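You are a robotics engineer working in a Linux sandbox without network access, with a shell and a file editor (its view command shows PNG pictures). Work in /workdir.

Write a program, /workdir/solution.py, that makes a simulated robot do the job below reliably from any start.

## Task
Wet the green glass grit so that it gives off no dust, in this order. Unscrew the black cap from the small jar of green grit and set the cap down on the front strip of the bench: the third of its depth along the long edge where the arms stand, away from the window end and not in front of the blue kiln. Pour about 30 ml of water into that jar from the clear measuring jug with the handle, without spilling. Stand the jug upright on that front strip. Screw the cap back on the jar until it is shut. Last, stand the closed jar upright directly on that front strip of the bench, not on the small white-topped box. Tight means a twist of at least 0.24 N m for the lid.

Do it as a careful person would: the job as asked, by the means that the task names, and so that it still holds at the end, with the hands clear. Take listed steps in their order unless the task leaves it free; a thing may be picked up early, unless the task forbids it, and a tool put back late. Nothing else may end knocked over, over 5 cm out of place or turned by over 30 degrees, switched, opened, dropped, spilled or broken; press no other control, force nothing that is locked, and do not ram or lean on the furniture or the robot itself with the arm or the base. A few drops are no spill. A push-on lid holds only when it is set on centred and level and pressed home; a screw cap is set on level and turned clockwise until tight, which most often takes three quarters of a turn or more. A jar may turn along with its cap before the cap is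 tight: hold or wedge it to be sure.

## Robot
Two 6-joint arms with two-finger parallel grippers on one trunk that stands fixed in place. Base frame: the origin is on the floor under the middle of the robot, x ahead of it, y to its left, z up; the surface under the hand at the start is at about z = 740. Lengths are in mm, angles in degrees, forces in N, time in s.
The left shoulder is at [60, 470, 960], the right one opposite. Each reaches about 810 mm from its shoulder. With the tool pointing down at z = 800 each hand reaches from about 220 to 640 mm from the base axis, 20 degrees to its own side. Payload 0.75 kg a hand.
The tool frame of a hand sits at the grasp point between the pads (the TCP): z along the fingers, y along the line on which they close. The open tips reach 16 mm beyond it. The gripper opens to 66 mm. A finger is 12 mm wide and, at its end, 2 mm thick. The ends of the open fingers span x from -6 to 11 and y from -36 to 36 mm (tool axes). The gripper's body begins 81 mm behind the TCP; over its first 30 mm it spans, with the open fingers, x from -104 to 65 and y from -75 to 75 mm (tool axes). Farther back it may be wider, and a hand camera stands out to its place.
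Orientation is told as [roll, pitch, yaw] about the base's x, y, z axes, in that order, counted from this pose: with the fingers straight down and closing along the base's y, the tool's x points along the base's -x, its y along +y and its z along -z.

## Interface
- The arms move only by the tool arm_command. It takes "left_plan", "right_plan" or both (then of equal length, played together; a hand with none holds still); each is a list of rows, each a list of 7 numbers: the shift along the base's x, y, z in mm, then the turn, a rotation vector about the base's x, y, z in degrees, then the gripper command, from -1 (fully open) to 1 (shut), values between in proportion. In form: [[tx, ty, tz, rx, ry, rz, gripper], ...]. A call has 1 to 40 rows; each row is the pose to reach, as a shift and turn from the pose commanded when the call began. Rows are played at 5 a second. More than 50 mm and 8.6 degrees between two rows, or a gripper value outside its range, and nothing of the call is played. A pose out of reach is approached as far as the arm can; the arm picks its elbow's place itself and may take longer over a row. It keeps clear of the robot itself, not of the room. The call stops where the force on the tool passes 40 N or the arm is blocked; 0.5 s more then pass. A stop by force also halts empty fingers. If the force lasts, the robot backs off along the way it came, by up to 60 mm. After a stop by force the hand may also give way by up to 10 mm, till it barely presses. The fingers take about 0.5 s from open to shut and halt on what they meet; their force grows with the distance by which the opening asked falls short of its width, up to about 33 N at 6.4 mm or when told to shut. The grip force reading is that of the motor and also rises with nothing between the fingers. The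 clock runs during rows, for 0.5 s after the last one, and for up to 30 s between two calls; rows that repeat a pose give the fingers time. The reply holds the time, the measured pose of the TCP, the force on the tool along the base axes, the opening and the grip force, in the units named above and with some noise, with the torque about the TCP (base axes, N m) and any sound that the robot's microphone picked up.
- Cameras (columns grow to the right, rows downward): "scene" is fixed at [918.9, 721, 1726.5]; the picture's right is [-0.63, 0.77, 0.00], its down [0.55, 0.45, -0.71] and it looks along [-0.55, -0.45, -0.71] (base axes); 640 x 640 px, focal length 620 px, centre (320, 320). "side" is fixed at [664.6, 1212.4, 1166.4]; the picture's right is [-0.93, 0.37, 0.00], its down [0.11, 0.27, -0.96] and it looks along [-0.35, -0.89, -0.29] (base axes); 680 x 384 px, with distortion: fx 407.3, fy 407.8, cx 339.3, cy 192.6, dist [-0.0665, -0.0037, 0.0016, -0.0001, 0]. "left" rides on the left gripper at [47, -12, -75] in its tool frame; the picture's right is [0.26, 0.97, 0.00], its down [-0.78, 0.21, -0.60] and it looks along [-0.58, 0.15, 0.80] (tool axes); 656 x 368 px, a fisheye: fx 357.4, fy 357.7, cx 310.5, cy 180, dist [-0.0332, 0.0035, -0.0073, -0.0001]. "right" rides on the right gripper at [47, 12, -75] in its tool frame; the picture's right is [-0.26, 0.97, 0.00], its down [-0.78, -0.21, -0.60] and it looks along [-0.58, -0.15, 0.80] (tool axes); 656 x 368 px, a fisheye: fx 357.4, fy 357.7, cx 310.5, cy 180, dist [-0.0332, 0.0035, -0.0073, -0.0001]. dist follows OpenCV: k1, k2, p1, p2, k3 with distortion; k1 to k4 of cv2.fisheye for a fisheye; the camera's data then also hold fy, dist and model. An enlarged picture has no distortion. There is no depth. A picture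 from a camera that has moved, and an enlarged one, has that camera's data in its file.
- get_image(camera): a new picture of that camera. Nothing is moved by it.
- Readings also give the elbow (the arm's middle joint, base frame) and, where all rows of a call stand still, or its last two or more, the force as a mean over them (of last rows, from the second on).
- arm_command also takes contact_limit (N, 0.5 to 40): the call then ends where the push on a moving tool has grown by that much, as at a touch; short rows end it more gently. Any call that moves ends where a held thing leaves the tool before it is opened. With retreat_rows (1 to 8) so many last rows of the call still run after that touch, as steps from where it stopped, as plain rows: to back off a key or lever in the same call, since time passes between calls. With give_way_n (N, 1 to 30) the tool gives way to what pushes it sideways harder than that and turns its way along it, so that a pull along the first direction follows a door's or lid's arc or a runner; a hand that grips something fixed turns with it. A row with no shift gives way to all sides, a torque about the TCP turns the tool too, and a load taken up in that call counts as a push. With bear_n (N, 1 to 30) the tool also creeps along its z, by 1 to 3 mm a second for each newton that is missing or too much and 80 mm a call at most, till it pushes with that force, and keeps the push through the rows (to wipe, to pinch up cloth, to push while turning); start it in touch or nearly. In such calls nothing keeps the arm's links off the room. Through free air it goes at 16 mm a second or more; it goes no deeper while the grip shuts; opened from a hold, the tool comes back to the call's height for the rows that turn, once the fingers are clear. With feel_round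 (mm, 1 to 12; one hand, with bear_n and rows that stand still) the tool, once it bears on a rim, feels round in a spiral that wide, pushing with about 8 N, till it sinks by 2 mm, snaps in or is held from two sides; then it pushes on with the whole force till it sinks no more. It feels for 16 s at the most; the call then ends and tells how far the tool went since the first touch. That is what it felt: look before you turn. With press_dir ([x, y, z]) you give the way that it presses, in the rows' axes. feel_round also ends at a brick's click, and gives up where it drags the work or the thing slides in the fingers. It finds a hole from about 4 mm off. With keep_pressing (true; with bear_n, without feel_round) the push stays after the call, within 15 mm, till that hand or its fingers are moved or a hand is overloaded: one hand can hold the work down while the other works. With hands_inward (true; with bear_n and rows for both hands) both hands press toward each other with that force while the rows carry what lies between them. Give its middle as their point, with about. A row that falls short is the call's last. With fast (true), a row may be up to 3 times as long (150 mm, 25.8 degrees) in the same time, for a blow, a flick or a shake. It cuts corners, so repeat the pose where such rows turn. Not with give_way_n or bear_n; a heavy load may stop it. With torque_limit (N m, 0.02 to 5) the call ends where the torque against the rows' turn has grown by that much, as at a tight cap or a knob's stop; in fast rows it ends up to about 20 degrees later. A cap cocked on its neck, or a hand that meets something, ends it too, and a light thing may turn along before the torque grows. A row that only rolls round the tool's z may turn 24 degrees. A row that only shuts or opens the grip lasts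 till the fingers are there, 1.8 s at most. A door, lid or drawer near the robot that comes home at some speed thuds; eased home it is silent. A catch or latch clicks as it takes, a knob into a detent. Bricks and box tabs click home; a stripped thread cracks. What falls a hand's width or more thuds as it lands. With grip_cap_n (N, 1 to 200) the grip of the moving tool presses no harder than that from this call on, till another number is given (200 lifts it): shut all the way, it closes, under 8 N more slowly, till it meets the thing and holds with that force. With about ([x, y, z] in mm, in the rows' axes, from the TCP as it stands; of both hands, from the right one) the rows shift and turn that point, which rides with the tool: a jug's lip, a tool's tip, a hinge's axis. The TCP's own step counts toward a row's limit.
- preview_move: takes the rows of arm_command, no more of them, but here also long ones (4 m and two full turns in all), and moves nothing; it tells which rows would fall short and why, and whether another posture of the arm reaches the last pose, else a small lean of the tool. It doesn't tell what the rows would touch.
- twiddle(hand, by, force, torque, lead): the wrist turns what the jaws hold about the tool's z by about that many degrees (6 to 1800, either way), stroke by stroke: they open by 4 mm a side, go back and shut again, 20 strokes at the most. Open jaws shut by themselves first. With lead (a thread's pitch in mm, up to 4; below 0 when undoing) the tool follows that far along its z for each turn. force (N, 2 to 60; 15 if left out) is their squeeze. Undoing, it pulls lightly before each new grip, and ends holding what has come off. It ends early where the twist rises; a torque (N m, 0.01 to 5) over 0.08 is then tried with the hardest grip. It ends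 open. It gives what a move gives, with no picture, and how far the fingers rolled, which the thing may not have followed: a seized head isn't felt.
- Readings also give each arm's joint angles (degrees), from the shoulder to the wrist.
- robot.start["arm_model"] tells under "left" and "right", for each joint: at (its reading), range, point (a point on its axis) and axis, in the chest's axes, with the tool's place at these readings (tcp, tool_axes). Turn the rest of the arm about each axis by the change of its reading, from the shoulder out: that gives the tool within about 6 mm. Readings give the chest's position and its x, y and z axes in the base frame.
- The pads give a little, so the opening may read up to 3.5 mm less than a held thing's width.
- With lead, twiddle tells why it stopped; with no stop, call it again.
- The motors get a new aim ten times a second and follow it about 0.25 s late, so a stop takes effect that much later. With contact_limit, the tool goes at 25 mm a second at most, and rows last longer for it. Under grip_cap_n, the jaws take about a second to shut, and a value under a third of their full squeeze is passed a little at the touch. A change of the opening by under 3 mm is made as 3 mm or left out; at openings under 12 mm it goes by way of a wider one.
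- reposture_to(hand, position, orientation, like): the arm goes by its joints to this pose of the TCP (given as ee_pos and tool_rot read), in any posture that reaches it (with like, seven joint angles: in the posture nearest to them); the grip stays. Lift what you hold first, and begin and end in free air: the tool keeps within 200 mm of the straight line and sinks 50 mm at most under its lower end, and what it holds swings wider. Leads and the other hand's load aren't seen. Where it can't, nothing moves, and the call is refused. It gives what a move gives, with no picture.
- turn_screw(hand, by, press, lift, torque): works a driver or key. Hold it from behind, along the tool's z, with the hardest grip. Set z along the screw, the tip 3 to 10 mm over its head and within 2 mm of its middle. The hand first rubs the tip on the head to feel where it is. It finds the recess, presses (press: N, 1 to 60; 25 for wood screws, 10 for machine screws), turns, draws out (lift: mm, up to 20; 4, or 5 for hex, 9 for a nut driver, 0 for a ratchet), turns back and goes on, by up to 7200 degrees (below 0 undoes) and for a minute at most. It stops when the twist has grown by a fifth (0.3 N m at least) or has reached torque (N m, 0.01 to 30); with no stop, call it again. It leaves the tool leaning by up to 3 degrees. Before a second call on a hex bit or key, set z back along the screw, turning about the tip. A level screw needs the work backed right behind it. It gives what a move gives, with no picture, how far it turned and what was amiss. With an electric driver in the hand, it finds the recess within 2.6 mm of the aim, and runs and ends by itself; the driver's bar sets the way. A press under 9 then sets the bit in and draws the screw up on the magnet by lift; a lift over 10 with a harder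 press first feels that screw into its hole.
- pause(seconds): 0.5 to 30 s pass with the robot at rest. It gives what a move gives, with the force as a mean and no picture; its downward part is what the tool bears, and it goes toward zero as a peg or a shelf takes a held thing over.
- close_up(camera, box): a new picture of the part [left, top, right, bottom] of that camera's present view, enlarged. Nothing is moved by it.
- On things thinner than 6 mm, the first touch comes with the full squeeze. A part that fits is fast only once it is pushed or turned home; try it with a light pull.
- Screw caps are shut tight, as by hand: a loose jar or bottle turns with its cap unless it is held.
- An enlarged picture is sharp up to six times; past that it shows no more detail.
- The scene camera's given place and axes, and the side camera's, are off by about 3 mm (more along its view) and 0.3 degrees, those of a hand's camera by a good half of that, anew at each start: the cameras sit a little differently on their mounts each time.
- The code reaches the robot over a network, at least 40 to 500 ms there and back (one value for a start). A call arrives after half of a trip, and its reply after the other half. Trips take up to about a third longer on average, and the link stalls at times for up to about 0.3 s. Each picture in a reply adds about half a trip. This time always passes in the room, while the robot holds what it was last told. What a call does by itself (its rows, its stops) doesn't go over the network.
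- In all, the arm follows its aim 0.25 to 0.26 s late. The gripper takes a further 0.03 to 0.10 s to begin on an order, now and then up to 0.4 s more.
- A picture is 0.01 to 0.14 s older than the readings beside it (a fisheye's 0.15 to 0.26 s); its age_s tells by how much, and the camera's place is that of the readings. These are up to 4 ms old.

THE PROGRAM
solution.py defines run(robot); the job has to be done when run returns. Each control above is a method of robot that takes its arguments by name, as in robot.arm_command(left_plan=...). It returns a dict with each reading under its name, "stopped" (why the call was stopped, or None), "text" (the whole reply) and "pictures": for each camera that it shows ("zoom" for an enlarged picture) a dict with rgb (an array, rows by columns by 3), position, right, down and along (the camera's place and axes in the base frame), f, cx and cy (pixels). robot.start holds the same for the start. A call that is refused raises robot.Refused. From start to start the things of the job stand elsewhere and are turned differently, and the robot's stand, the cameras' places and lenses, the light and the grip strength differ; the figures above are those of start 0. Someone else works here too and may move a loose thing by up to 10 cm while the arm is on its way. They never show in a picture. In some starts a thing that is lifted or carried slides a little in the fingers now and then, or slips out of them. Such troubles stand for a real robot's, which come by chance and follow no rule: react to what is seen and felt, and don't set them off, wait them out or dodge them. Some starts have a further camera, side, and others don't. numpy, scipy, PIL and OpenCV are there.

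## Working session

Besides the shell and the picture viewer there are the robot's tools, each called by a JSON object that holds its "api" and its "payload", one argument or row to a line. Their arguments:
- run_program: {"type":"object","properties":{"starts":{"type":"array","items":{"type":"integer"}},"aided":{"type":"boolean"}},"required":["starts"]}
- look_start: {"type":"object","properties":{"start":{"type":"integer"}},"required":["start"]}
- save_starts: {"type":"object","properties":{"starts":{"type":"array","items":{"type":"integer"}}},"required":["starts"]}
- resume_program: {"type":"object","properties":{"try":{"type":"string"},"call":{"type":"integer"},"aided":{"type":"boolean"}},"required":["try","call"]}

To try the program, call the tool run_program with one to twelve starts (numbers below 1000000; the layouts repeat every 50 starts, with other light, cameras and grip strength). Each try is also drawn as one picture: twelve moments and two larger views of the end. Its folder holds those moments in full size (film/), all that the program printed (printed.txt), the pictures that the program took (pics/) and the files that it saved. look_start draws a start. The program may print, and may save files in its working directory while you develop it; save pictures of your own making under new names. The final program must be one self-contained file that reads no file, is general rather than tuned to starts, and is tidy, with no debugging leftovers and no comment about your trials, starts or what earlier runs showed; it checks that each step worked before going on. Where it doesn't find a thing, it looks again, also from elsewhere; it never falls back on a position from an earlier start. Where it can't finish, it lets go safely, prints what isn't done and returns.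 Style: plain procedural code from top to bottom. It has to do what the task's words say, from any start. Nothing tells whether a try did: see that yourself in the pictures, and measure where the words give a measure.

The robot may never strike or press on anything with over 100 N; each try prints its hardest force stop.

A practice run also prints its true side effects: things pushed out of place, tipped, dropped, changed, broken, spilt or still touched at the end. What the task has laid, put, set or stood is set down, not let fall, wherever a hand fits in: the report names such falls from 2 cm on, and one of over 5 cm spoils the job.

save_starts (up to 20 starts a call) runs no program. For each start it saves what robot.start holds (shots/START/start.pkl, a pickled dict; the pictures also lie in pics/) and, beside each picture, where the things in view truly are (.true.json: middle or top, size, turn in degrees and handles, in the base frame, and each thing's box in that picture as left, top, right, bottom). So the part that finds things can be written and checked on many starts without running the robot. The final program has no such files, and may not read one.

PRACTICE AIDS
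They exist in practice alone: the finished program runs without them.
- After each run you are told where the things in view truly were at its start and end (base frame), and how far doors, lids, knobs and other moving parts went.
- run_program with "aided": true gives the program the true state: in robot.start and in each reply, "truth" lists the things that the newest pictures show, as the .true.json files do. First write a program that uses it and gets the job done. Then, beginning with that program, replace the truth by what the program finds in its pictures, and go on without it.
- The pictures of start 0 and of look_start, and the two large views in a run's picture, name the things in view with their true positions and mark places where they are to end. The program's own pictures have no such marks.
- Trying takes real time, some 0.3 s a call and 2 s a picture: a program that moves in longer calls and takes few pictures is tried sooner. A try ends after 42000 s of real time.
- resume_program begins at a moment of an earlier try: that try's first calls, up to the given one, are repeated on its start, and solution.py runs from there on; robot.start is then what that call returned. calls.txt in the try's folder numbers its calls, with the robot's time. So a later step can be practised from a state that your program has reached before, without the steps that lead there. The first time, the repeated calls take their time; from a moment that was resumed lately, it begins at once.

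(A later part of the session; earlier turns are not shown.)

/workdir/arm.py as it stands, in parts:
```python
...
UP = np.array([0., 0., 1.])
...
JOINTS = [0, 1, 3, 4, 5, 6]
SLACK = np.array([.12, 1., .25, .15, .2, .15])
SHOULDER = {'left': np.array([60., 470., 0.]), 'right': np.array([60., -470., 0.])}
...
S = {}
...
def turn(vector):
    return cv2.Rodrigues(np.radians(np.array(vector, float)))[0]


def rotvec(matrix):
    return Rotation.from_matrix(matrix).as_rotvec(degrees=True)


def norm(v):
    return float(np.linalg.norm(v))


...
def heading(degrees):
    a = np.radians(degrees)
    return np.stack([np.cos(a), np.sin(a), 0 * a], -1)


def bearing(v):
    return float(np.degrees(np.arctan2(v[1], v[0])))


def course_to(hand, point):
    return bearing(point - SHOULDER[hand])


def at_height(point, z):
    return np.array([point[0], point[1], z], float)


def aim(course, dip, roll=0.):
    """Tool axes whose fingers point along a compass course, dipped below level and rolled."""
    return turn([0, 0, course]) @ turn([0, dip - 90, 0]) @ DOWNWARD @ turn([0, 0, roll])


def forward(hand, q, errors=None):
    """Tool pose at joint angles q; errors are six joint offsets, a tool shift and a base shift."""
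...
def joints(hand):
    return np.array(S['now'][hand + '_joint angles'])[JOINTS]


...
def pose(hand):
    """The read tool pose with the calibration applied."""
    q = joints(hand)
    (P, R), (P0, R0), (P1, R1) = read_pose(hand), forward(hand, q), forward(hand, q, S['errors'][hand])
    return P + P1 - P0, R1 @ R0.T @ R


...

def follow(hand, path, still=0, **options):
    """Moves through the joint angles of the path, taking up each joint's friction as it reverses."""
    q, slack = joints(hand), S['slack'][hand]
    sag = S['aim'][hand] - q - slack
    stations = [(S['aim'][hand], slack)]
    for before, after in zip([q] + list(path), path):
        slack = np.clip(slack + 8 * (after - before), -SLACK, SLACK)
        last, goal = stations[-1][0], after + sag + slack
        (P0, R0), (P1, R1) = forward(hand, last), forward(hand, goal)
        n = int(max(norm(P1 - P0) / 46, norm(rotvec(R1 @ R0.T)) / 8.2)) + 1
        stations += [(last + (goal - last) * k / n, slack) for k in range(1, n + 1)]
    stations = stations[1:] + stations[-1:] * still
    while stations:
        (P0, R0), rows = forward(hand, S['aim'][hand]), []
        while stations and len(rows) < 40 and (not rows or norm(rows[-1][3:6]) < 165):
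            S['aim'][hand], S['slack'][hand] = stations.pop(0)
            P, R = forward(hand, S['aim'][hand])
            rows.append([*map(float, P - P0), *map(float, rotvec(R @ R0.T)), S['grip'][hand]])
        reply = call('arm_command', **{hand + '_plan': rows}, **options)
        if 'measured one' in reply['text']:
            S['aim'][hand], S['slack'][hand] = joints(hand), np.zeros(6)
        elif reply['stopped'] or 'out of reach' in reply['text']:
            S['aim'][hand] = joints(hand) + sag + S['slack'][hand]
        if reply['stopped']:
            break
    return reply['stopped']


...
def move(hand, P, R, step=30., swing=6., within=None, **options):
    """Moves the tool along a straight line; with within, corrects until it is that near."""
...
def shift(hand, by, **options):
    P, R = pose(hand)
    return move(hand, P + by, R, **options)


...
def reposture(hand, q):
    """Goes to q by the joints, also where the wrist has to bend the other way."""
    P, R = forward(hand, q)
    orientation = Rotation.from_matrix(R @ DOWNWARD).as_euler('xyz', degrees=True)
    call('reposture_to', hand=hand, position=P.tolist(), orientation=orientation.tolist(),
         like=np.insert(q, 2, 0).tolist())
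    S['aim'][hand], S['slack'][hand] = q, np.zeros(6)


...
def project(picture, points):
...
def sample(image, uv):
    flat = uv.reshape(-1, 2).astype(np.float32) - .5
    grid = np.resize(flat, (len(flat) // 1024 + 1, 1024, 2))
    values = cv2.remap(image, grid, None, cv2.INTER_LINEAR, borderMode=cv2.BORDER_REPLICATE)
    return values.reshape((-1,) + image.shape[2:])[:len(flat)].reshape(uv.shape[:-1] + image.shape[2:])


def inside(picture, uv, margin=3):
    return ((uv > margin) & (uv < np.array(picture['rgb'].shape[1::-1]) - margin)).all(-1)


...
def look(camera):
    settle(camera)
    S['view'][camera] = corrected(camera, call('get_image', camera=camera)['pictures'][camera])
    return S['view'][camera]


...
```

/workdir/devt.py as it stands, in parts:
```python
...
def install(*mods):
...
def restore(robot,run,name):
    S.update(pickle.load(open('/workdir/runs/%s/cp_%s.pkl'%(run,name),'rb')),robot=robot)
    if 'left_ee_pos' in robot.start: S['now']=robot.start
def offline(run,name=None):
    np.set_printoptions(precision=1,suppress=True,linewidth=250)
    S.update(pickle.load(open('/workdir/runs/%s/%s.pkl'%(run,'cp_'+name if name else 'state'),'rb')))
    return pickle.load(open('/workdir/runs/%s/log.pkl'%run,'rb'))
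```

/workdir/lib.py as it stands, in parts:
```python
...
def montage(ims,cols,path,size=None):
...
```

```bash
cd /workdir; cat runs/019_start0/out.txt
```

```text
[48.9, 30.0, 0.0, 75.4, -1.0, 75.3, -170.1] [383.2, -104.4, 910.5]
[1, 0, 0] [ 0.2 -0.2 -0.8] [0.  0.1 0.  0.  0.  0. ] [-0.4, -0.8, 4.8]
[1, 0, 0] [ 1.7 -1.5 -1.8] [-0.3  0.2  0.   0.   0.   0. ] [-6.5, -5.6, 3.1]
[1, 0, 0] [ 2.5 -2.4 -3.7] [-0.4  0.4  0.   0.   0.  -0.1] [-11.3, -12.4, -0.3]
[1, 0, 0] [ 3.9 -2.2 -3.7] [-0.5  0.6 -0.2  0.   0.  -0.3] [-12.8, -12.7, -1.9]
[1, 0, 0] [ 5.1 -2.4 -3.7] [-0.6  0.7 -0.4  0.   0.  -0.4] [-12.9, -13.1, -2.1]
[1, 0, 0] [ 5.9 -2.7 -4.5] [-0.7  0.9 -0.5  0.   0.  -0.5] [-10.8, -11.9, -1.2]
[1, 0, 0] [ 7. -2. -4.] [-0.7  1.  -0.9  0.   0.2 -0.5] [-12.7, -13.0, -1.4]
[-1, 0, 0] [ 7.1 -2.  -4. ] [-0.8  1.  -0.9  0.   0.2 -0.5] [-10.2, -10.7, -0.3]
[-1, 0, 0] [ 7.2 -2.  -4. ] [-0.8  1.  -0.9  0.   0.2 -0.5] [-3.2, -1.7, 1.5]
[-1, 0, 0] [ 7.2 -2.1 -4.1] [-0.8  1.  -0.9  0.   0.2 -0.5] [-3.1, -3.8, 1.2]
[-1, 0, 0] [ 7.1 -2.1 -4.3] [-0.8  1.  -0.9  0.   0.2 -0.5] [2.9, 2.2, 2.9]
[-1, 0, 0] [ 6.7 -1.9 -4.4] [-0.7  1.1 -0.9  0.   0.2 -0.5] [3.0, 1.4, 2.0]
[-1, 0, 0] [ 5.  -2.8 -6.3] [-0.6  1.1 -0.5  0.   0.2 -0.4] [6.4, 5.9, 3.4]
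[-1, 0, 0] [ 3.5 -2.8 -8.9] [-0.4  1.   0.  -0.2 -0.3 -0.2] [7.4, 7.3, 3.1]
[0, 1, 0] [ 2.8 -2.2 -9.1] [-0.3  1.   0.  -0.2 -0.3 -0.1] [6.0, 7.1, 2.6]
[0, 1, 0] [ 2.4 -1.9 -9.2] [-0.3  1.   0.  -0.2 -0.3  0. ] [0.0, -0.4, 0.3]
[0, 1, 0] [ 1.9 -0.8 -8.6] [-0.1  1.   0.  -0.2 -0.3  0.1] [-8.2, -10.6, -4.2]
[0, 1, 0] [ 2.8  0.7 -6.5] [-0.1  1.1 -0.5 -0.2 -0.2  0.1] [-9.9, -12.2, -3.4]
[0, 1, 0] [ 3.3  1.3 -5.4] [-0.1  1.1 -0.7 -0.2 -0.1  0.1] [-10.7, -12.7, -2.8]
[0, 1, 0] [ 3.1  3.  -3.6] [ 0.1  1.1 -1.1 -0.2  0.1  0.3] [-10.8, -14.1, -2.1]
[0, 1, 0] [ 2.9  3.3 -3.8] [ 0.1  1.1 -1.1 -0.2  0.1  0.3] [-10.6, -13.3, -1.6]
[0, -1, 0] [ 2.9  3.4 -3.7] [ 0.1  1.1 -1.1 -0.2  0.1  0.3] [-10.5, -11.7, -1.1]
[0, -1, 0] [ 2.9  3.5 -3.7] [ 0.1  1.2 -1.2 -0.2  0.1  0.3] [-8.8, -10.0, -1.0]
[0, -1, 0] [ 3.   3.5 -3.8] [ 0.1  1.2 -1.2 -0.2  0.1  0.3] [-2.2, -2.1, 2.0]
[0, -1, 0] [ 2.8  3.1 -4.4] [ 0.1  1.2 -1.1 -0.2  0.1  0.3] [3.8, 5.1, 3.8]
[0, -1, 0] [ 1.9  2.1 -5.7] [ 0.1  1.2 -0.8 -0.2  0.1  0.3] [5.5, 7.4, 2.8]
[0, -1, 0] [ 2.2  1.6 -6.1] [ 0.   1.2 -0.8 -0.2  0.1  0.3] [5.9, 6.4, 2.6]
[0, -1, 0] [ 2.4  1.  -6.6] [ 0.   1.2 -0.7 -0.2  0.1  0.2] [5.9, 7.0, 3.7]
[0, 0, 1] [ 2.3  0.7 -6.9] [-0.1  1.2 -0.6 -0.2  0.1  0.2] [5.9, 7.9, 3.1]
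[0, 0, 1] [ 1.7 -0.9 -8.5] [-0.1  1.2 -0.3 -0.2  0.1  0.1] [7.9, 10.1, 3.0]
[0, 0, 1] [ 1.5 -1.2 -8.7] [-0.1  1.2 -0.2 -0.2  0.1  0.1] [8.6, 11.4, 1.2]
[0, 0, 1] [ 1.5 -1.3 -8.8] [-0.1  1.1 -0.2 -0.2  0.1  0.1] [9.5, 11.0, 0.4]
[0, 0, 1] [ 1.2 -2.3 -8.7] [-0.2  1.1 -0.2 -0.2  0.2  0.1] [-1.3, -1.4, -4.0]
[0, 0, 1] [ 1.2 -2.3 -8.5] [-0.2  1.1 -0.2 -0.2  0.3  0.1] [-2.0, -1.4, -4.1]
[0, 0, 1] [ 0.9 -2.7 -8. ] [-0.2  1.1 -0.2 -0.3  0.5  0.1] [-3.8, -2.8, -5.8]
[0, 0, -1] [ 1.  -2.6 -7.8] [-0.2  1.1 -0.3 -0.3  0.5  0.1] [0.3, -0.6, -3.3]
[0, 0, -1] [ 1.1 -2.6 -7.7] [-0.2  1.1 -0.3 -0.3  0.5  0.1] [2.1, 1.3, -1.5]
[0, 0, -1] [ 1.2 -2.6 -7.6] [-0.2  1.1 -0.3 -0.3  0.5  0.1] [1.4, 3.0, -0.8]
[0, 0, -1] [ 1.7 -1.8 -7.6] [-0.2  1.1 -0.3 -0.3  0.3  0.1] [4.4, 6.5, 1.2]
[0, 0, -1] [ 2.1 -1.5 -7.8] [-0.2  1.1 -0.2 -0.3  0.1  0.1] [7.6, 9.3, 2.0]
[0, 0, -1] [ 1.6 -2.2 -9.5] [-0.2  1.1  0.1 -0.3 -0.2  0.1] [7.1, 9.8, 2.0]
[0, 0, -1] [ 1.8 -2.1 -9.6] [-0.2  1.   0.2 -0.3 -0.3  0.1] [6.0, 8.5, 2.1]
0 [ 1.9 -2.3 -9.7] [-0.2  1.   0.2 -0.3 -0.3  0.1] [6.0, 8.2, 2.8]
0 [ 1.9 -2.4 -9.8] [-0.2  1.   0.2 -0.3 -0.3  0.1] [5.8, 7.2, 2.1]
0 [ 1.9 -2.5 -9.8] [-0.2  1.   0.2 -0.3 -0.3  0.1] [5.7, 7.1, 0.6]
0 [ 1.9 -2.6 -9.9] [-0.2  1.   0.2 -0.3 -0.3  0.1] [5.1, 6.0, 1.7]
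0 [ 1.9 -2.7 -9.9] [-0.2  1.   0.3 -0.3 -0.3  0.1] [4.8, 5.4, 1.6]
cycle [ 1.9 -2.6 -8.7] [-0.2  1.   0.1 -0.3 -0.1  0.1] [7.8, 9.1, 3.0]
cycle [ 2.5 -2.1 -7.4] [-0.3  0.9 -0.1 -0.3 -0.1  0. ] [6.9, 6.9, 1.7]
cycle [ 2.8 -1.5 -6.3] [-0.2  0.9 -0.2 -0.3  0.   0. ] [6.6, 7.1, 3.2]
cycle [ 3.2 -1.  -5.5] [-0.2  0.8 -0.3 -0.3  0.   0. ] [4.8, 6.5, 3.8]
```

```bash
cd /workdir && cat > fitting.py <<'EOF'
from arm import *


def edge_field(picture, blur):
    """For each pixel, how clearly an edge runs through it, as a vector at twice the edge's angle."""
    key = ('field', blur)
    if key not in picture:
        grey = cv2.GaussianBlur(np.log(picture['rgb'].astype(np.float32) + 15), (0, 0), .9)
        gx, gy = cv2.Sobel(grey, -1, 1, 0), cv2.Sobel(grey, -1, 0, 1)
        xx, yy, xy = (gx * gx).sum(2), (gy * gy).sum(2), (gx * gy).sum(2)
        total = xx + yy + 5 * np.median(xx + yy) + 1e-6
        picture[key] = cv2.GaussianBlur(np.dstack([(yy - xx) / total, -2 * xy / total]), (0, 0), blur)
    return picture[key]


def support(picture, points, tangents, blur=1.):
    """How well the picture shows an edge along the tangent at each point."""
    uv = project(picture, points)
    t = project(picture, points + .3 * tangents) - uv
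    u, v, field = t[..., 0], t[..., 1], sample(edge_field(picture, blur), uv)
    return (field[..., 0] * (u * u - v * v) + field[..., 1] * 2 * u * v) / (u * u + v * v + 1e-12) * inside(picture, uv)


def arc(radius, z, first=0., last=355., n=72):
    a = np.linspace(first, last, n)
    return np.c_[radius * heading(a) + z * UP, heading(a + 90)]


def line(start, end, n):
    start, end = np.array(start, float), np.array(end, float)
    return np.c_[np.linspace(start, end, n), np.tile((end - start) / norm(end - start), (n, 1))]


def visible_half(eye, radius):
    """The bearings between which an upright cylinder's wall faces the eye."""
    half = np.degrees(np.arccos(min(radius / max(norm(eye[:2]), 1e-3), 1)))
    return bearing(eye) - half, bearing(eye) + half


def cap_outline(eye):
    first, last = visible_half(eye, 22)
    return np.r_[arc(21.6, 12.6, last, first + 360, 50), arc(21.7, 12.3, first, last, 14), arc(21.8, .3, first, last, 30)]


def collar_outline(eye):
    first, last = visible_half(eye, 22)
    return np.r_[arc(22, 60, first, last, 30), arc(22, 61, last, first + 360, 30), arc(19, 61.2, first, last, 20),
                 arc(19, 60, last + 20, first + 340, 20)]


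def fit(pictures, outline, P, R, spread, blurs=(3., 1.)):
    """Pose near (P, R) at which the outline best matches the pictures' edges, and the match from 0 to 1."""
    random, spread = np.random.default_rng(0), np.array(spread, float)
    mean, cov = np.zeros(6), np.diag(spread ** 2)
    for blur in blurs:
        shapes = [outline((picture['position'] - P - mean[:3]) @ turn(mean[3:]) @ R) for picture in pictures]
        for count in (600, 300, 200, 200, 150, 150, 150, 150):
            x = random.multivariate_normal(mean, cov, count) * (spread > 0)
            axes = (Rotation.from_rotvec(x[:, 3:], degrees=True).as_matrix() @ R).transpose(0, 2, 1)
            score = np.mean([support(picture, shape[:, :3] @ axes + P + x[:, None, :3], shape[:, 3:] @ axes, blur).mean(1)
                             for picture, shape in zip(pictures, shapes)], 0)
            best = x[np.argsort(-score)[:16]]
            cov = .75 * (best - mean).T @ (best - mean) / 16 + .15 * cov
            mean = best.mean(0)
        cov = 6 * cov + np.diag((spread * .03) ** 2)
    return P + mean[:3], turn(mean[3:]) @ R, float(score.max())
EOF
cat > dv.py <<'EOF'
from fitting import *
import devt,pickle,time
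from lib import montage
def overlay(p,outline,P,R,im=None,col=(0,255,0),k=1):
    if im is None: im=cv2.resize(np.clip(255*(p['rgb'][...,::-1]/255.)**.75,0,255).astype(np.uint8),None,fx=k,fy=k,interpolation=cv2.INTER_CUBIC)
    s=outline((p['position']-P)@R); uv=project(p,s[:,:3]@R.T+P)*k
    for u,v in uv: cv2.circle(im,(int(u*4-2),int(v*4-2)),5,col,-1,cv2.LINE_AA,2)
    return im
def crop(p,im,P,r,k=1):
    u,v=project(p,P)*k; h=r*p['f']/norm(P-p['position'])*k
    M=np.array([[300/h,0,300-u*300/h],[0,300/h,300-v*300/h]]); return cv2.warpAffine(im,M,(600,600),flags=cv2.INTER_CUBIC)
def tilt(R): return rotvec(R)[:2]
def base(t): return at_height(t['centre'],t['foot_top_z'][0])
def runlog(run): return pickle.load(open('runs/%s/log.pkl'%run,'rb'))
EOF
cat > t6.py <<'EOF'
from dv import *
L=devt.offline('016_start0'); ims=[]
print(L[88]['truth']['lid'],L[88]['truth']['green frit jar'])
for i,n in [(28,'lid'),(32,'lid'),(35,'lid'),(88,'lid'),(91,'lid'),(92,'lid'),(39,'j'),(45,'j'),(83,'j'),(85,'j'),(86,'j'),(94,'j')]:
    e=L[i]; p=e['picture']; t=e['truth']['lid' if n=='lid' else 'green frit jar']; o=cap_outline if n=='lid' else collar_outline
    t0=time.time(); P,R,s=fit([p],o,base(t),np.eye(3),[3,3,2,0,0,0]); t1=time.time()-t0
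    P2,R2,s2=fit([p],o,P,R,[1,1,1,3,3,0])
    print(i,e['camera'],base(t),P-base(t),round(s,2),'| 5dof',P2-base(t),tilt(R2),round(s2,2),round(t1,2))
    ims.append(crop(p,overlay(p,o,P,R,k=2),P+(7 if n=='lid' else 60)*UP,32,2))
montage(ims,4,'view/a.png',480)
EOF
python3 t6.py
```

```text
{'name': 'lid', 'centre': [390.0, -265.0, 746.0], 'size': [44.0, 44.0, 13.0], 'yaw': -142.0, 'tilt': 0, 'foot_top_z': [740.0, 753.0]} {'name': 'green frit jar', 'centre': [384.0, -100.0, 843.0], 'size': [52.0, 52.0, 73.0], 'yaw': -90.0, 'tilt': 0, 'foot_top_z': [806.0, 879.0]}
28 left [ 380. -101.  869.] [-1.3  0.1  2.2] 0.49 | 5dof [-1.3  0.5  2.8] [ 1. -1.] 0.51 0.11
32 right_zoom [ 380. -101.  869.] [-0.7 -0.3  3. ] 0.76 | 5dof [-0.3  0.8  4.6] [ 4.1 -0.7] 0.82 0.13
35 right [ 382. -101.  869.] [-1.5  0.2  2. ] 0.66 | 5dof [-1.1  0.5  2.5] [-0.  -2.6] 0.67 0.08
88 right_zoom [ 390. -265.  740.] [ 2.4 -0.9  1.4] 0.78 | 5dof [ 2.8 -0.7  1.6] [ 1.  -2.9] 0.82 0.12
91 right [ 389. -262.  740.] [ 1.8 -0.8  1. ] 0.8 | 5dof [ 2.  -1.   1.2] [-2.4 -0.7] 0.82 0.1
92 right [ 391. -262.  911.] [1.3 0.6 0.9] 0.79 | 5dof [1.4 0.4 1.1] [-1.2 -1.3] 0.81 0.08
39 left [ 382. -101.  806.] [-0.7 -1.1  0.1] 0.72 | 5dof [-2.6  0.2  0.6] [0.8 1.7] 0.75 0.09
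45 right_zoom [ 381. -101.  806.] [-0.1  0.6 -0.6] 0.62 | 5dof [-0.3  2.  -1. ] [-1. -1.] 0.62 0.12
83 left_zoom [ 381. -101.  806.] [-0.2 -0.4 -0.9] 0.86 | 5dof [-0.3  0.  -0.7] [ 0.3 -0. ] 0.86 0.11
85 left_zoom [ 381. -101.  806.] [-1.  -0.6  0.6] 0.81 | 5dof [-1.3  0.2  0.9] [0.5 0.1] 0.81 0.1
86 left [ 384. -100.  806.] [-1.8 -0.6  0. ] 0.69 | 5dof [-2.2  1.4  0.5] [1.5 0.2] 0.71 0.09
94 right_zoom [ 384. -101.  806.] [ 0.5  0.1 -0.3] 0.47 | 5dof [-5.3 -0.2 -1. ] [-0.1  5.4] 0.49 0.11
```

View /workdir/view/a.png

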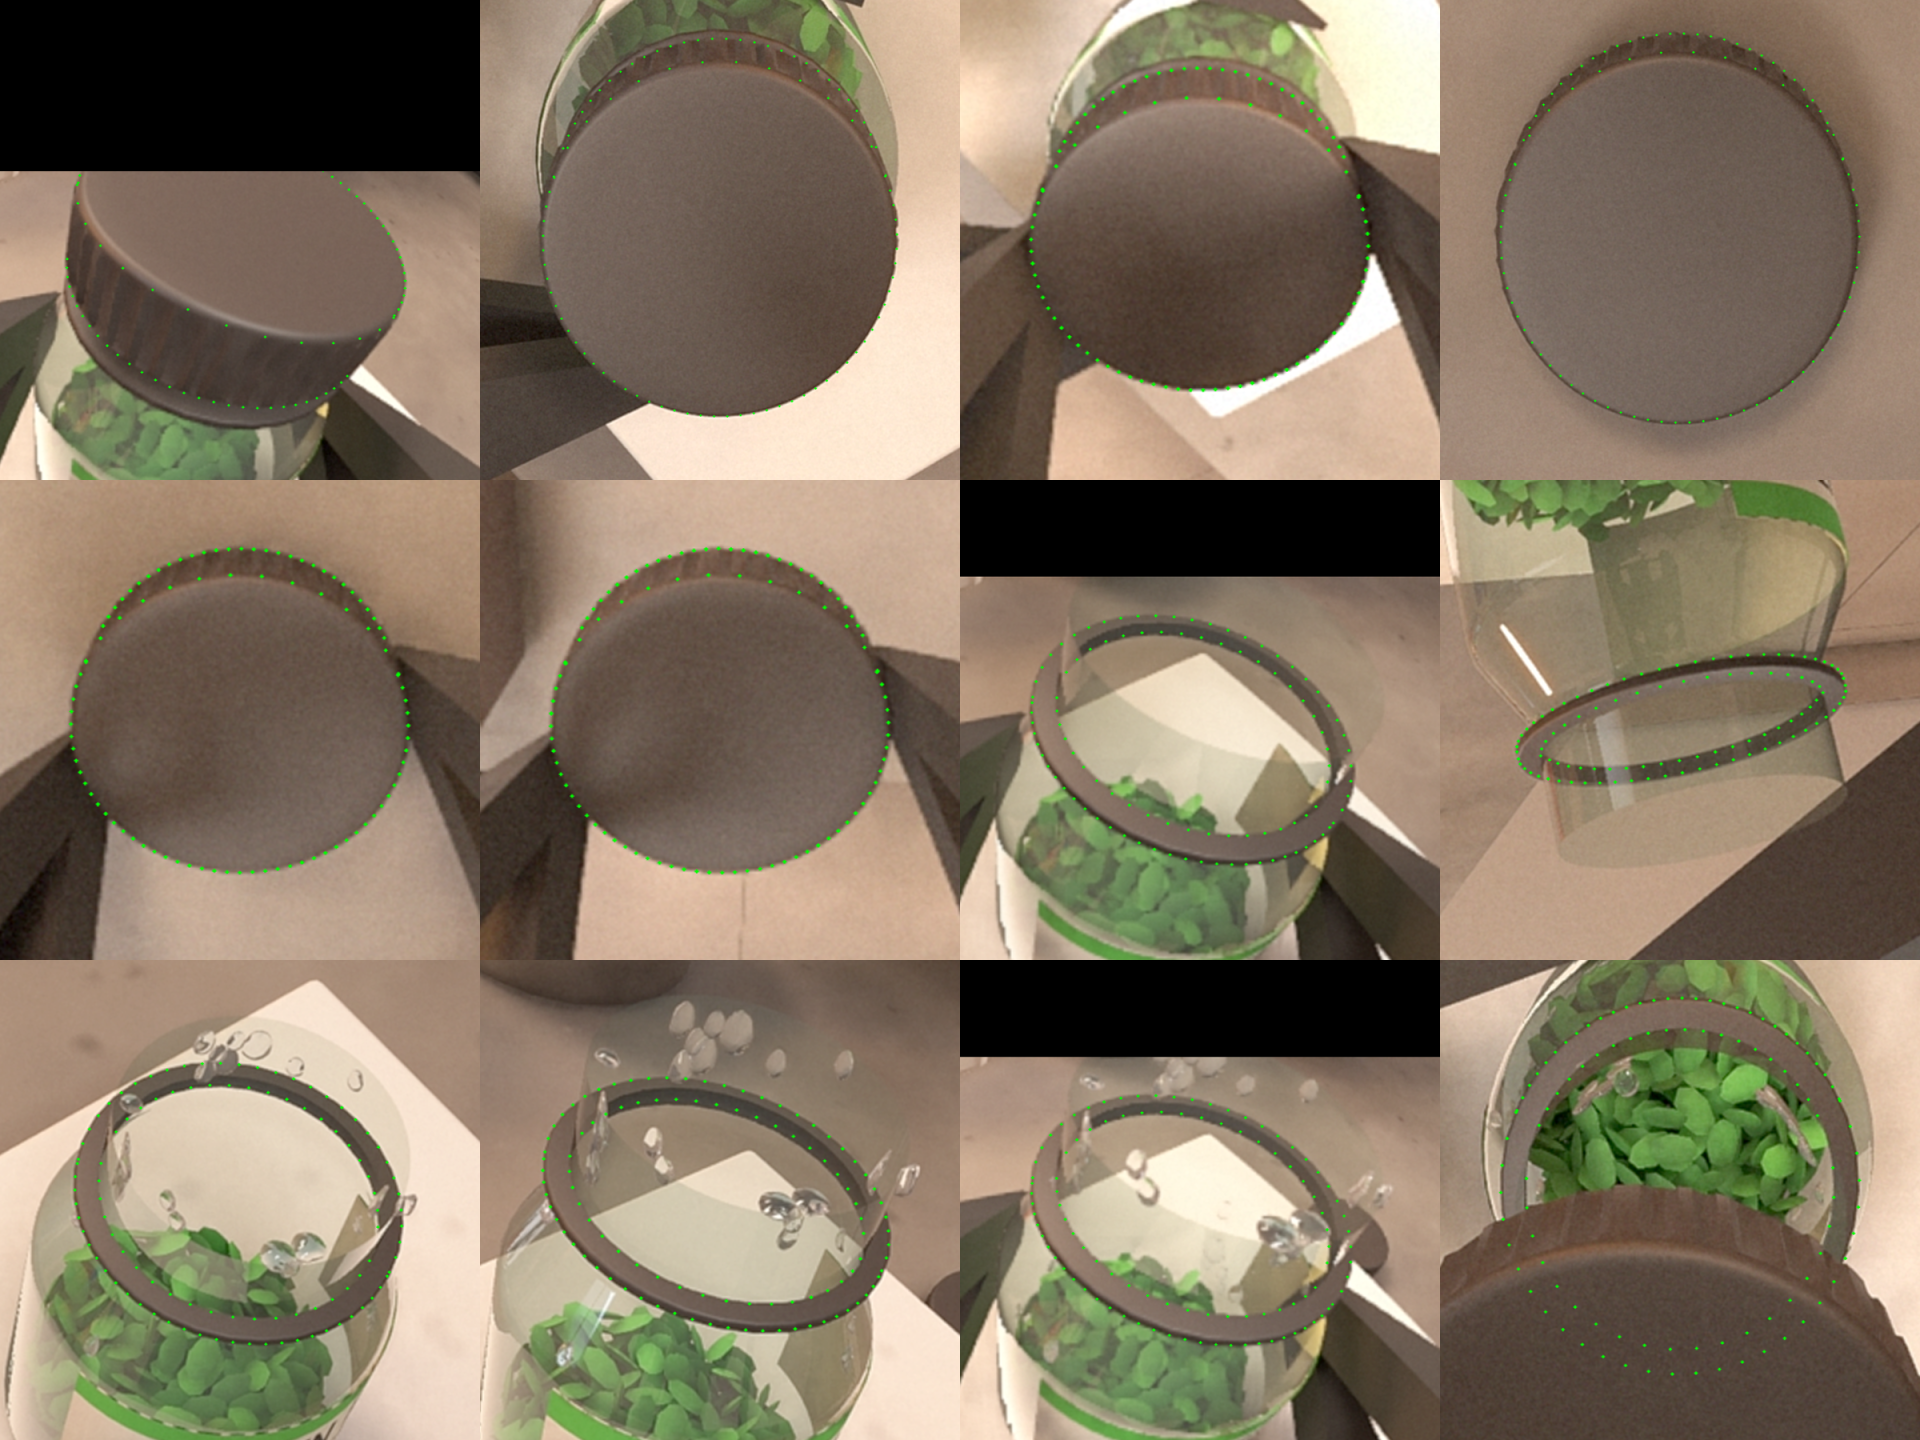

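```bash
cd /workdir && python3 - <<'EOF'
import re
s=open('arm.py').read()
s=s.replace("SLACK = np.array([.12, 1., .25, .15, .2, .15])","SLACK = np.array([.08, .9, .2, .12, .15, .12])")
s=s.replace("def follow(hand, path, still=0, **options):","def follow(hand, path, relax=True, **options):")
s=s.replace("    stations = stations[1:] + stations[-1:] * still\n","    stations = stations[1:] + [stations[-1], (path[-1] + sag, 0 * slack)] * relax\n")
open('arm.py','w').write(s)
s=open('fitting.py').read()
s=s.replace("arc(21.6, 12.6, last, first + 360, 50), arc(21.7, 12.3, first, last, 14), arc(21.8, .3, first, last, 30)","arc(21.9, 12.5, last, first + 360, 50), arc(21.9, 12.3, first, last, 14), arc(22.1, .3, first, last, 30)")
open('fitting.py','w').write(s)
EOF
cat > t6.py <<'EOF'
from dv import *
L=devt.offline('016_start0'); ims=[]
for i in (28,36,37,38,95,97,98,99,100):
    e=L[i]; p=e['picture']; t=e['truth']
    J,R,s=fit([p],collar_outline,base(t['green frit jar']),np.eye(3),[2,2,1,0,0,0])
    C,R,s2=fit([p],cap_outline,base(t['lid']),np.eye(3),[2,2,1,0,0,0])
    print(i,J,round(s,2),C-J,round(s2,2),base(t['lid'])-base(t['green frit jar']),t['lid']['tilt'])
    ims.append(crop(p,overlay(p,cap_outline,C,R,overlay(p,collar_outline,J,R,k=2),(0,0,255),k=2),J+66*UP,32,2)[120:])
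montage(ims,3,'view/a.png',600)
EOF
python3 t6.py
```

```text
28 [ 380.4 -105.1  799.9] 0.26 [-1.5  3.6 71. ] 0.5 [ 0.  0. 63.] 0
36 [ 381.5 -101.4  805.6] 0.26 [-0.4  0.4 60.8] 0.28 [ 0.  0. 63.] 0
37 [ 381.3 -101.3  806.4] 0.34 [ 0.3 -0.5 59. ] 0.26 [ 1.  0. 67.] 1
38 [ 381.2 -101.9  806.4] 0.42 [ 1.  -1.6 75.6] 0.19 [ 1. -1. 74.] 2
95 [ 382.5 -101.5  806.2] 0.7 [ 1.6  1.2 89.9] 0.18 [ 2.  2. 87.] 0
97 [ 382.7 -100.6  804.8] 0.41 [ 4.1  2.5 74.2] 0.27 [ 4.  3. 73.] 1
98 [ 382.5 -101.2  804.5] 0.49 [ 5.3  1.8 75. ] 0.39 [ 5.  1. 71.] 3
99 [ 381.6 -101.5  805.2] 0.47 [ 7.6 -0.9 76. ] 0.3 [ 8. -3. 70.] 5
100 [ 381.5 -101.2  804.9] 0.52 [ 8.3 -7.2 77.1] 0.23 [  9. -10.  69.] 5
```

View /workdir/view/a.png

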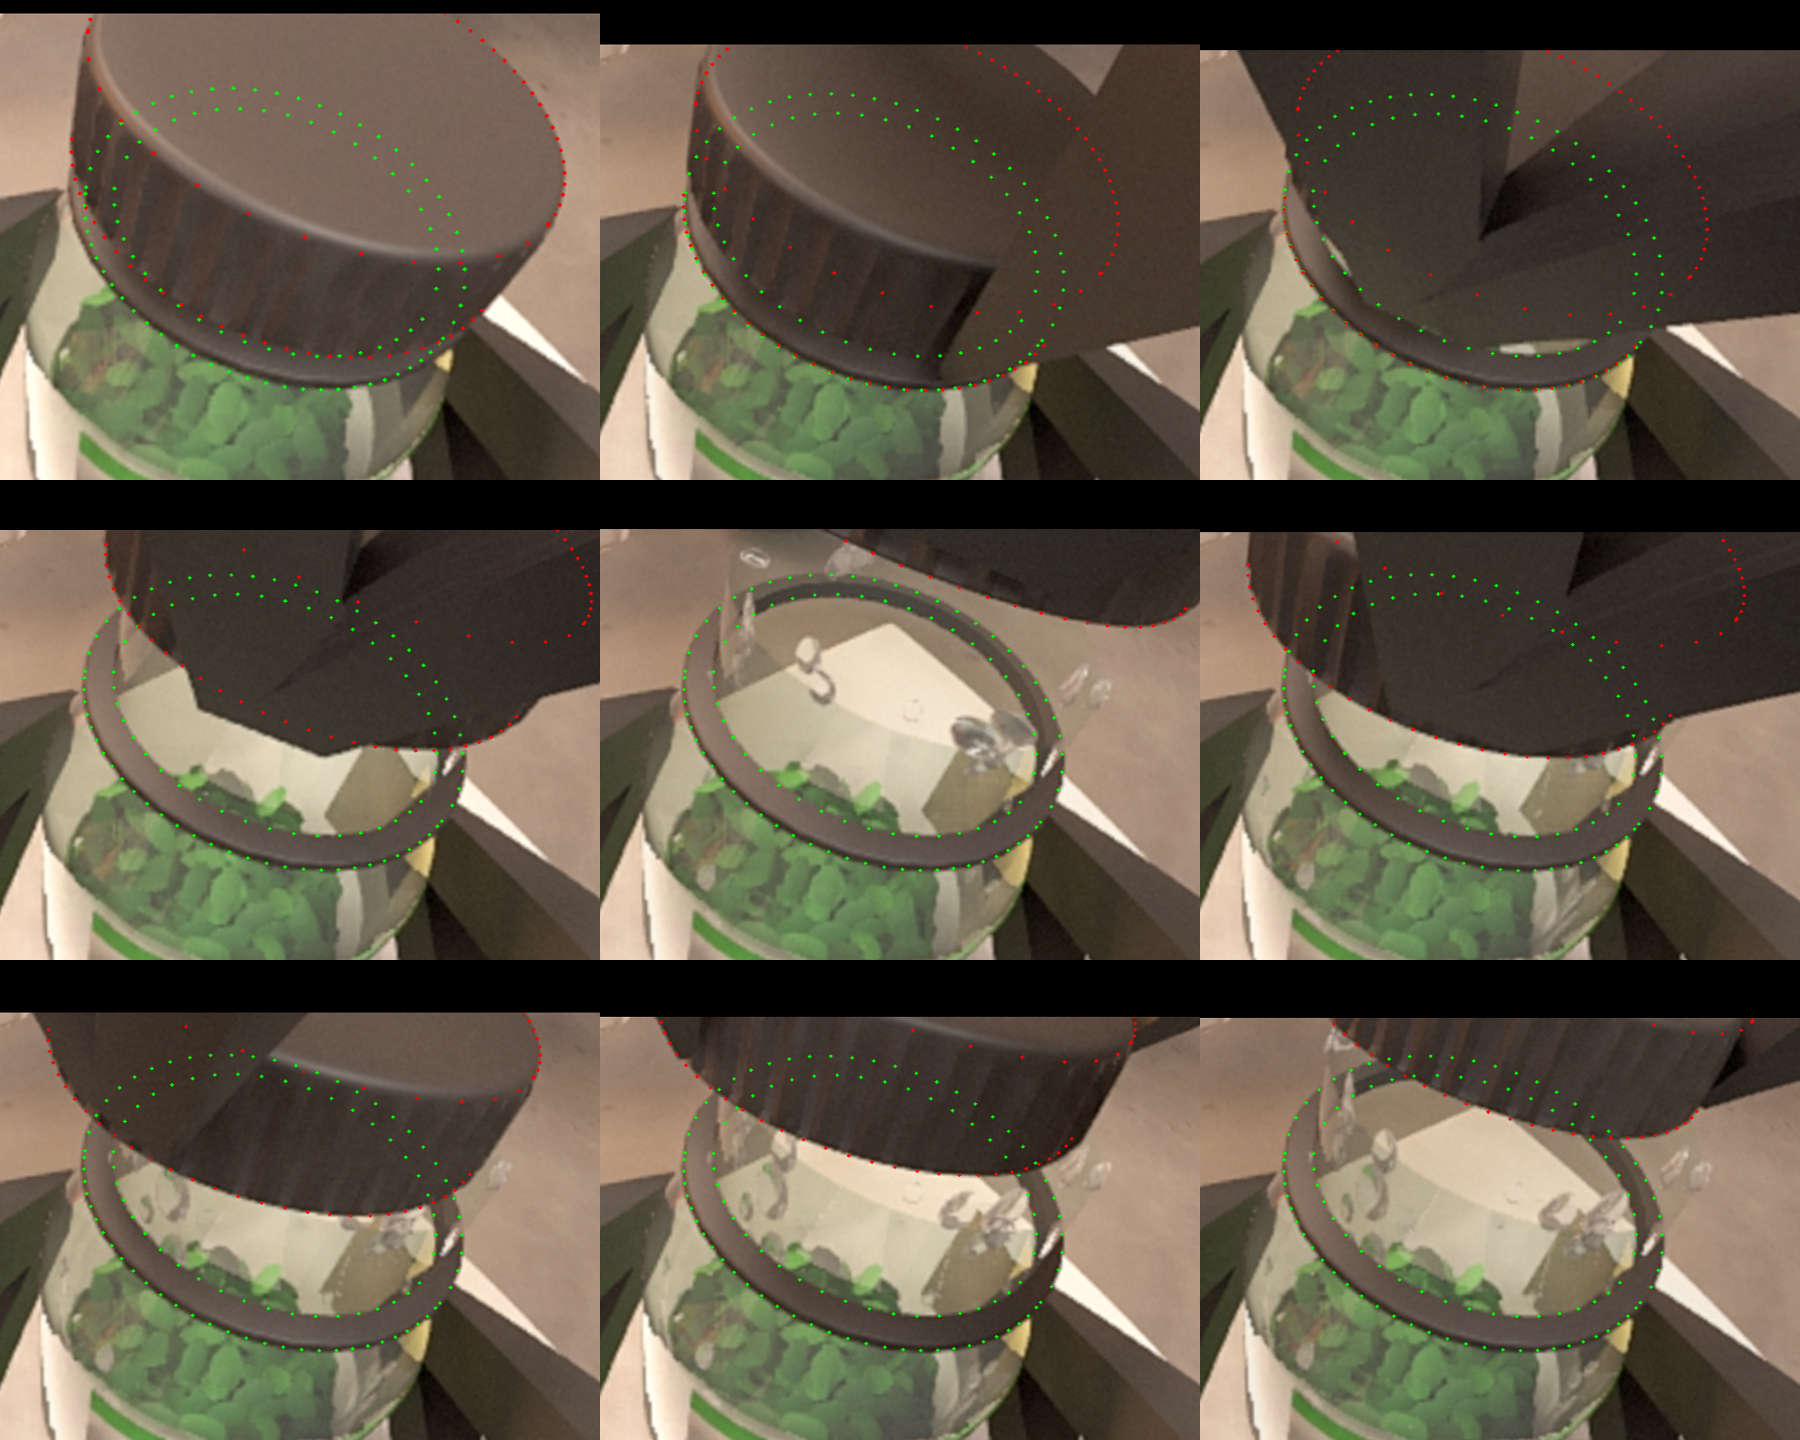

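```bash
cd /workdir && cat >> arm.py <<'EOF'


def centre(hand, point, goal, within=.5):
    """Brings a point of the tool frame over the goal, by the waist and the wrist's pitch alone."""
    for _ in range(6):
        q, (P, R) = joints(hand), pose(hand)
        miss = (goal - P - R @ point)[:2]
        if norm(miss) < within:
            break
        steps = np.eye(6)[[0, 4]]
        places = [p + r @ point for p, r in (forward(hand, q + step) for step in (0, *steps))]
        follow(hand, [q + np.linalg.solve((places[1:] - places[0])[:, :2].T, miss) @ steps])
    return norm(miss)
EOF
cat > solution.py <<'EOF'
import sys; sys.path.insert(0,'/workdir')
import arm, see, job0, devt
from fitting import *
def body():
    call=arm.call; look=arm.look; zoom=arm.zoom
    jar=S['jar']; R=aim(course_to('right',jar),90,-120)
    lp=look('left'); JL,_,s=fit([lp],collar_outline,jar,np.eye(3),[2,2,1,0,0,0]); print('left collar',JL,s)
    move('right',jar+102*UP+25*R[:,0],R)
    p=look('right'); P,Rt=pose('right')
    C,Rc,s=fit([p],cap_outline,P-18*UP,np.eye(3),[2,2,2,2,2,0]); cap=Rt.T@(C-P); print('cap',cap,rotvec(Rc),s)
    J,_,s=fit([p],collar_outline,jar,np.eye(3),[2,2,1,0,0,0]); print('collar',J,s)
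    for off in ([0,0,0],[1.2,0,0],[-1.2,0,0],[0,1.2,0],[0,-1.2,0],[2.2,0,0],[0,-2.2,0]):
        print('OFFSET',off)
        move('right',J+77*UP-R@cap,R,step=10)
        print('left',centre('right',cap,J+off)); P,Rt=pose('right'); print('   cap by reading',P+Rt@cap-J)
        lp=look('left'); Cl,_,s=fit([lp],cap_outline,JL+P+Rt@cap-J,np.eye(3),[1,1,1,0,0,0]); print('   cap by left',Cl-JL,round(s,2))
        move('right',J+off+68.5*UP-Rt@cap,Rt,step=2,relax=False); P,Rt=pose('right'); print('   cap by reading',P+Rt@cap-J)
        lp=look('left'); Cl,_,s=fit([lp],cap_outline,JL+P+Rt@cap-J,np.eye(3),[1,1,1,0,0,0]); print('   cap by left',Cl-JL,round(s,2),S['truth']['lid'])
        shift('right',12*UP,step=6)
def run(robot):
    devt.restore(robot,'016_start0','over'); devt.install(see,job0); devt.dev(body)
EOF
```

```text
(no output)
```

{"api": "resume_program", "payload": {
  "try": "016_start0",
  "call": 203,
  "aided": true
}}

```text
start 0: the program ran to its end; ended at 308 s after 66 calls; force stops 0; side effects: frit jar green is still touched; frit jar green/cap is still touched; picture: runs/020_start0/film.png
truly, at the start (base frame, mm): green frit jar middle [380.0, -100.0, 842.0], turned -90.0 degrees; lid middle [380.0, -100.0, 876.0], turned -90.0 degrees; bench front strip top [400.0, 200.0, 740.0], turned -90.0 degrees; measuring jug middle [354.0, 216.0, 812.0], turned -63.0 degrees; dark lens box middle [380.0, -100.0, 773.0], turned -90.0 degrees; ultraviolet lamp slider middle [555.0, 21.0, 769.0], slid to -0.0 (shut 0.0, open 8.0); ultraviolet hand lamp middle [555.0, 23.0, 754.0], turned -90.0 degrees
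truly, at the end (base frame, mm): green frit jar middle [385.0, -101.0, 842.0], turned -90.0 degrees; lid middle [415.0, -110.0, 929.0], turned -170.0 degrees; bench front strip top [400.0, 200.0, 740.0], turned -90.0 degrees; measuring jug middle [434.0, 177.0, 812.0], turned 57.0 degrees; dark lens box middle [380.0, -100.0, 773.0], turned -90.0 degrees; ultraviolet lamp slider middle [555.0, 21.0, 769.0], slid to -0.0 (shut 0.0, open 8.0); ultraviolet hand lamp middle [555.0, 23.0, 754.0], turned -90.0 degrees; lid middle [635.0, -95.0, 810.0], turned -90.0 degrees; coral frit jar middle [635.0, -95.0, 776.0], turned -90.0 degrees; quench jar middle [625.0, -180.0, 790.0], turned -90.0 degrees; lid middle [650.0, -30.0, 810.0], turned -90.0 degrees; cobalt frit jar middle [650.0, -30.0, 776.0], turned -90.0 degrees; scrap glass tin middle [600.0, -285.0, 770.0], turned -90.0 degrees; frit dish middle [685.0, 55.0, 753.0], turned -90.0 degrees; lighter button middle [555.0, 287.0, 761.0], slid to -0.0 (shut 0.0, open 6.0); tweezer arm middle [612.0, 253.0, 748.0], turned to -0.0 degrees (shut 0.0, open 5.0)
truly, parts that move: ultraviolet lamp slider slides from 0 (shut) to 8 (open) mm: -0 at the start, -0 to -0 on the way, -0 at the end; lighter button slides from 0 (shut) to 6 (open) mm: -0 at the start, -0 to -0 on the way, -0 at the end; tweezer arm turns from 0 (shut) to 5 (open) degrees: -0 at the start, -0 to -0 on the way, -0 at the end
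```

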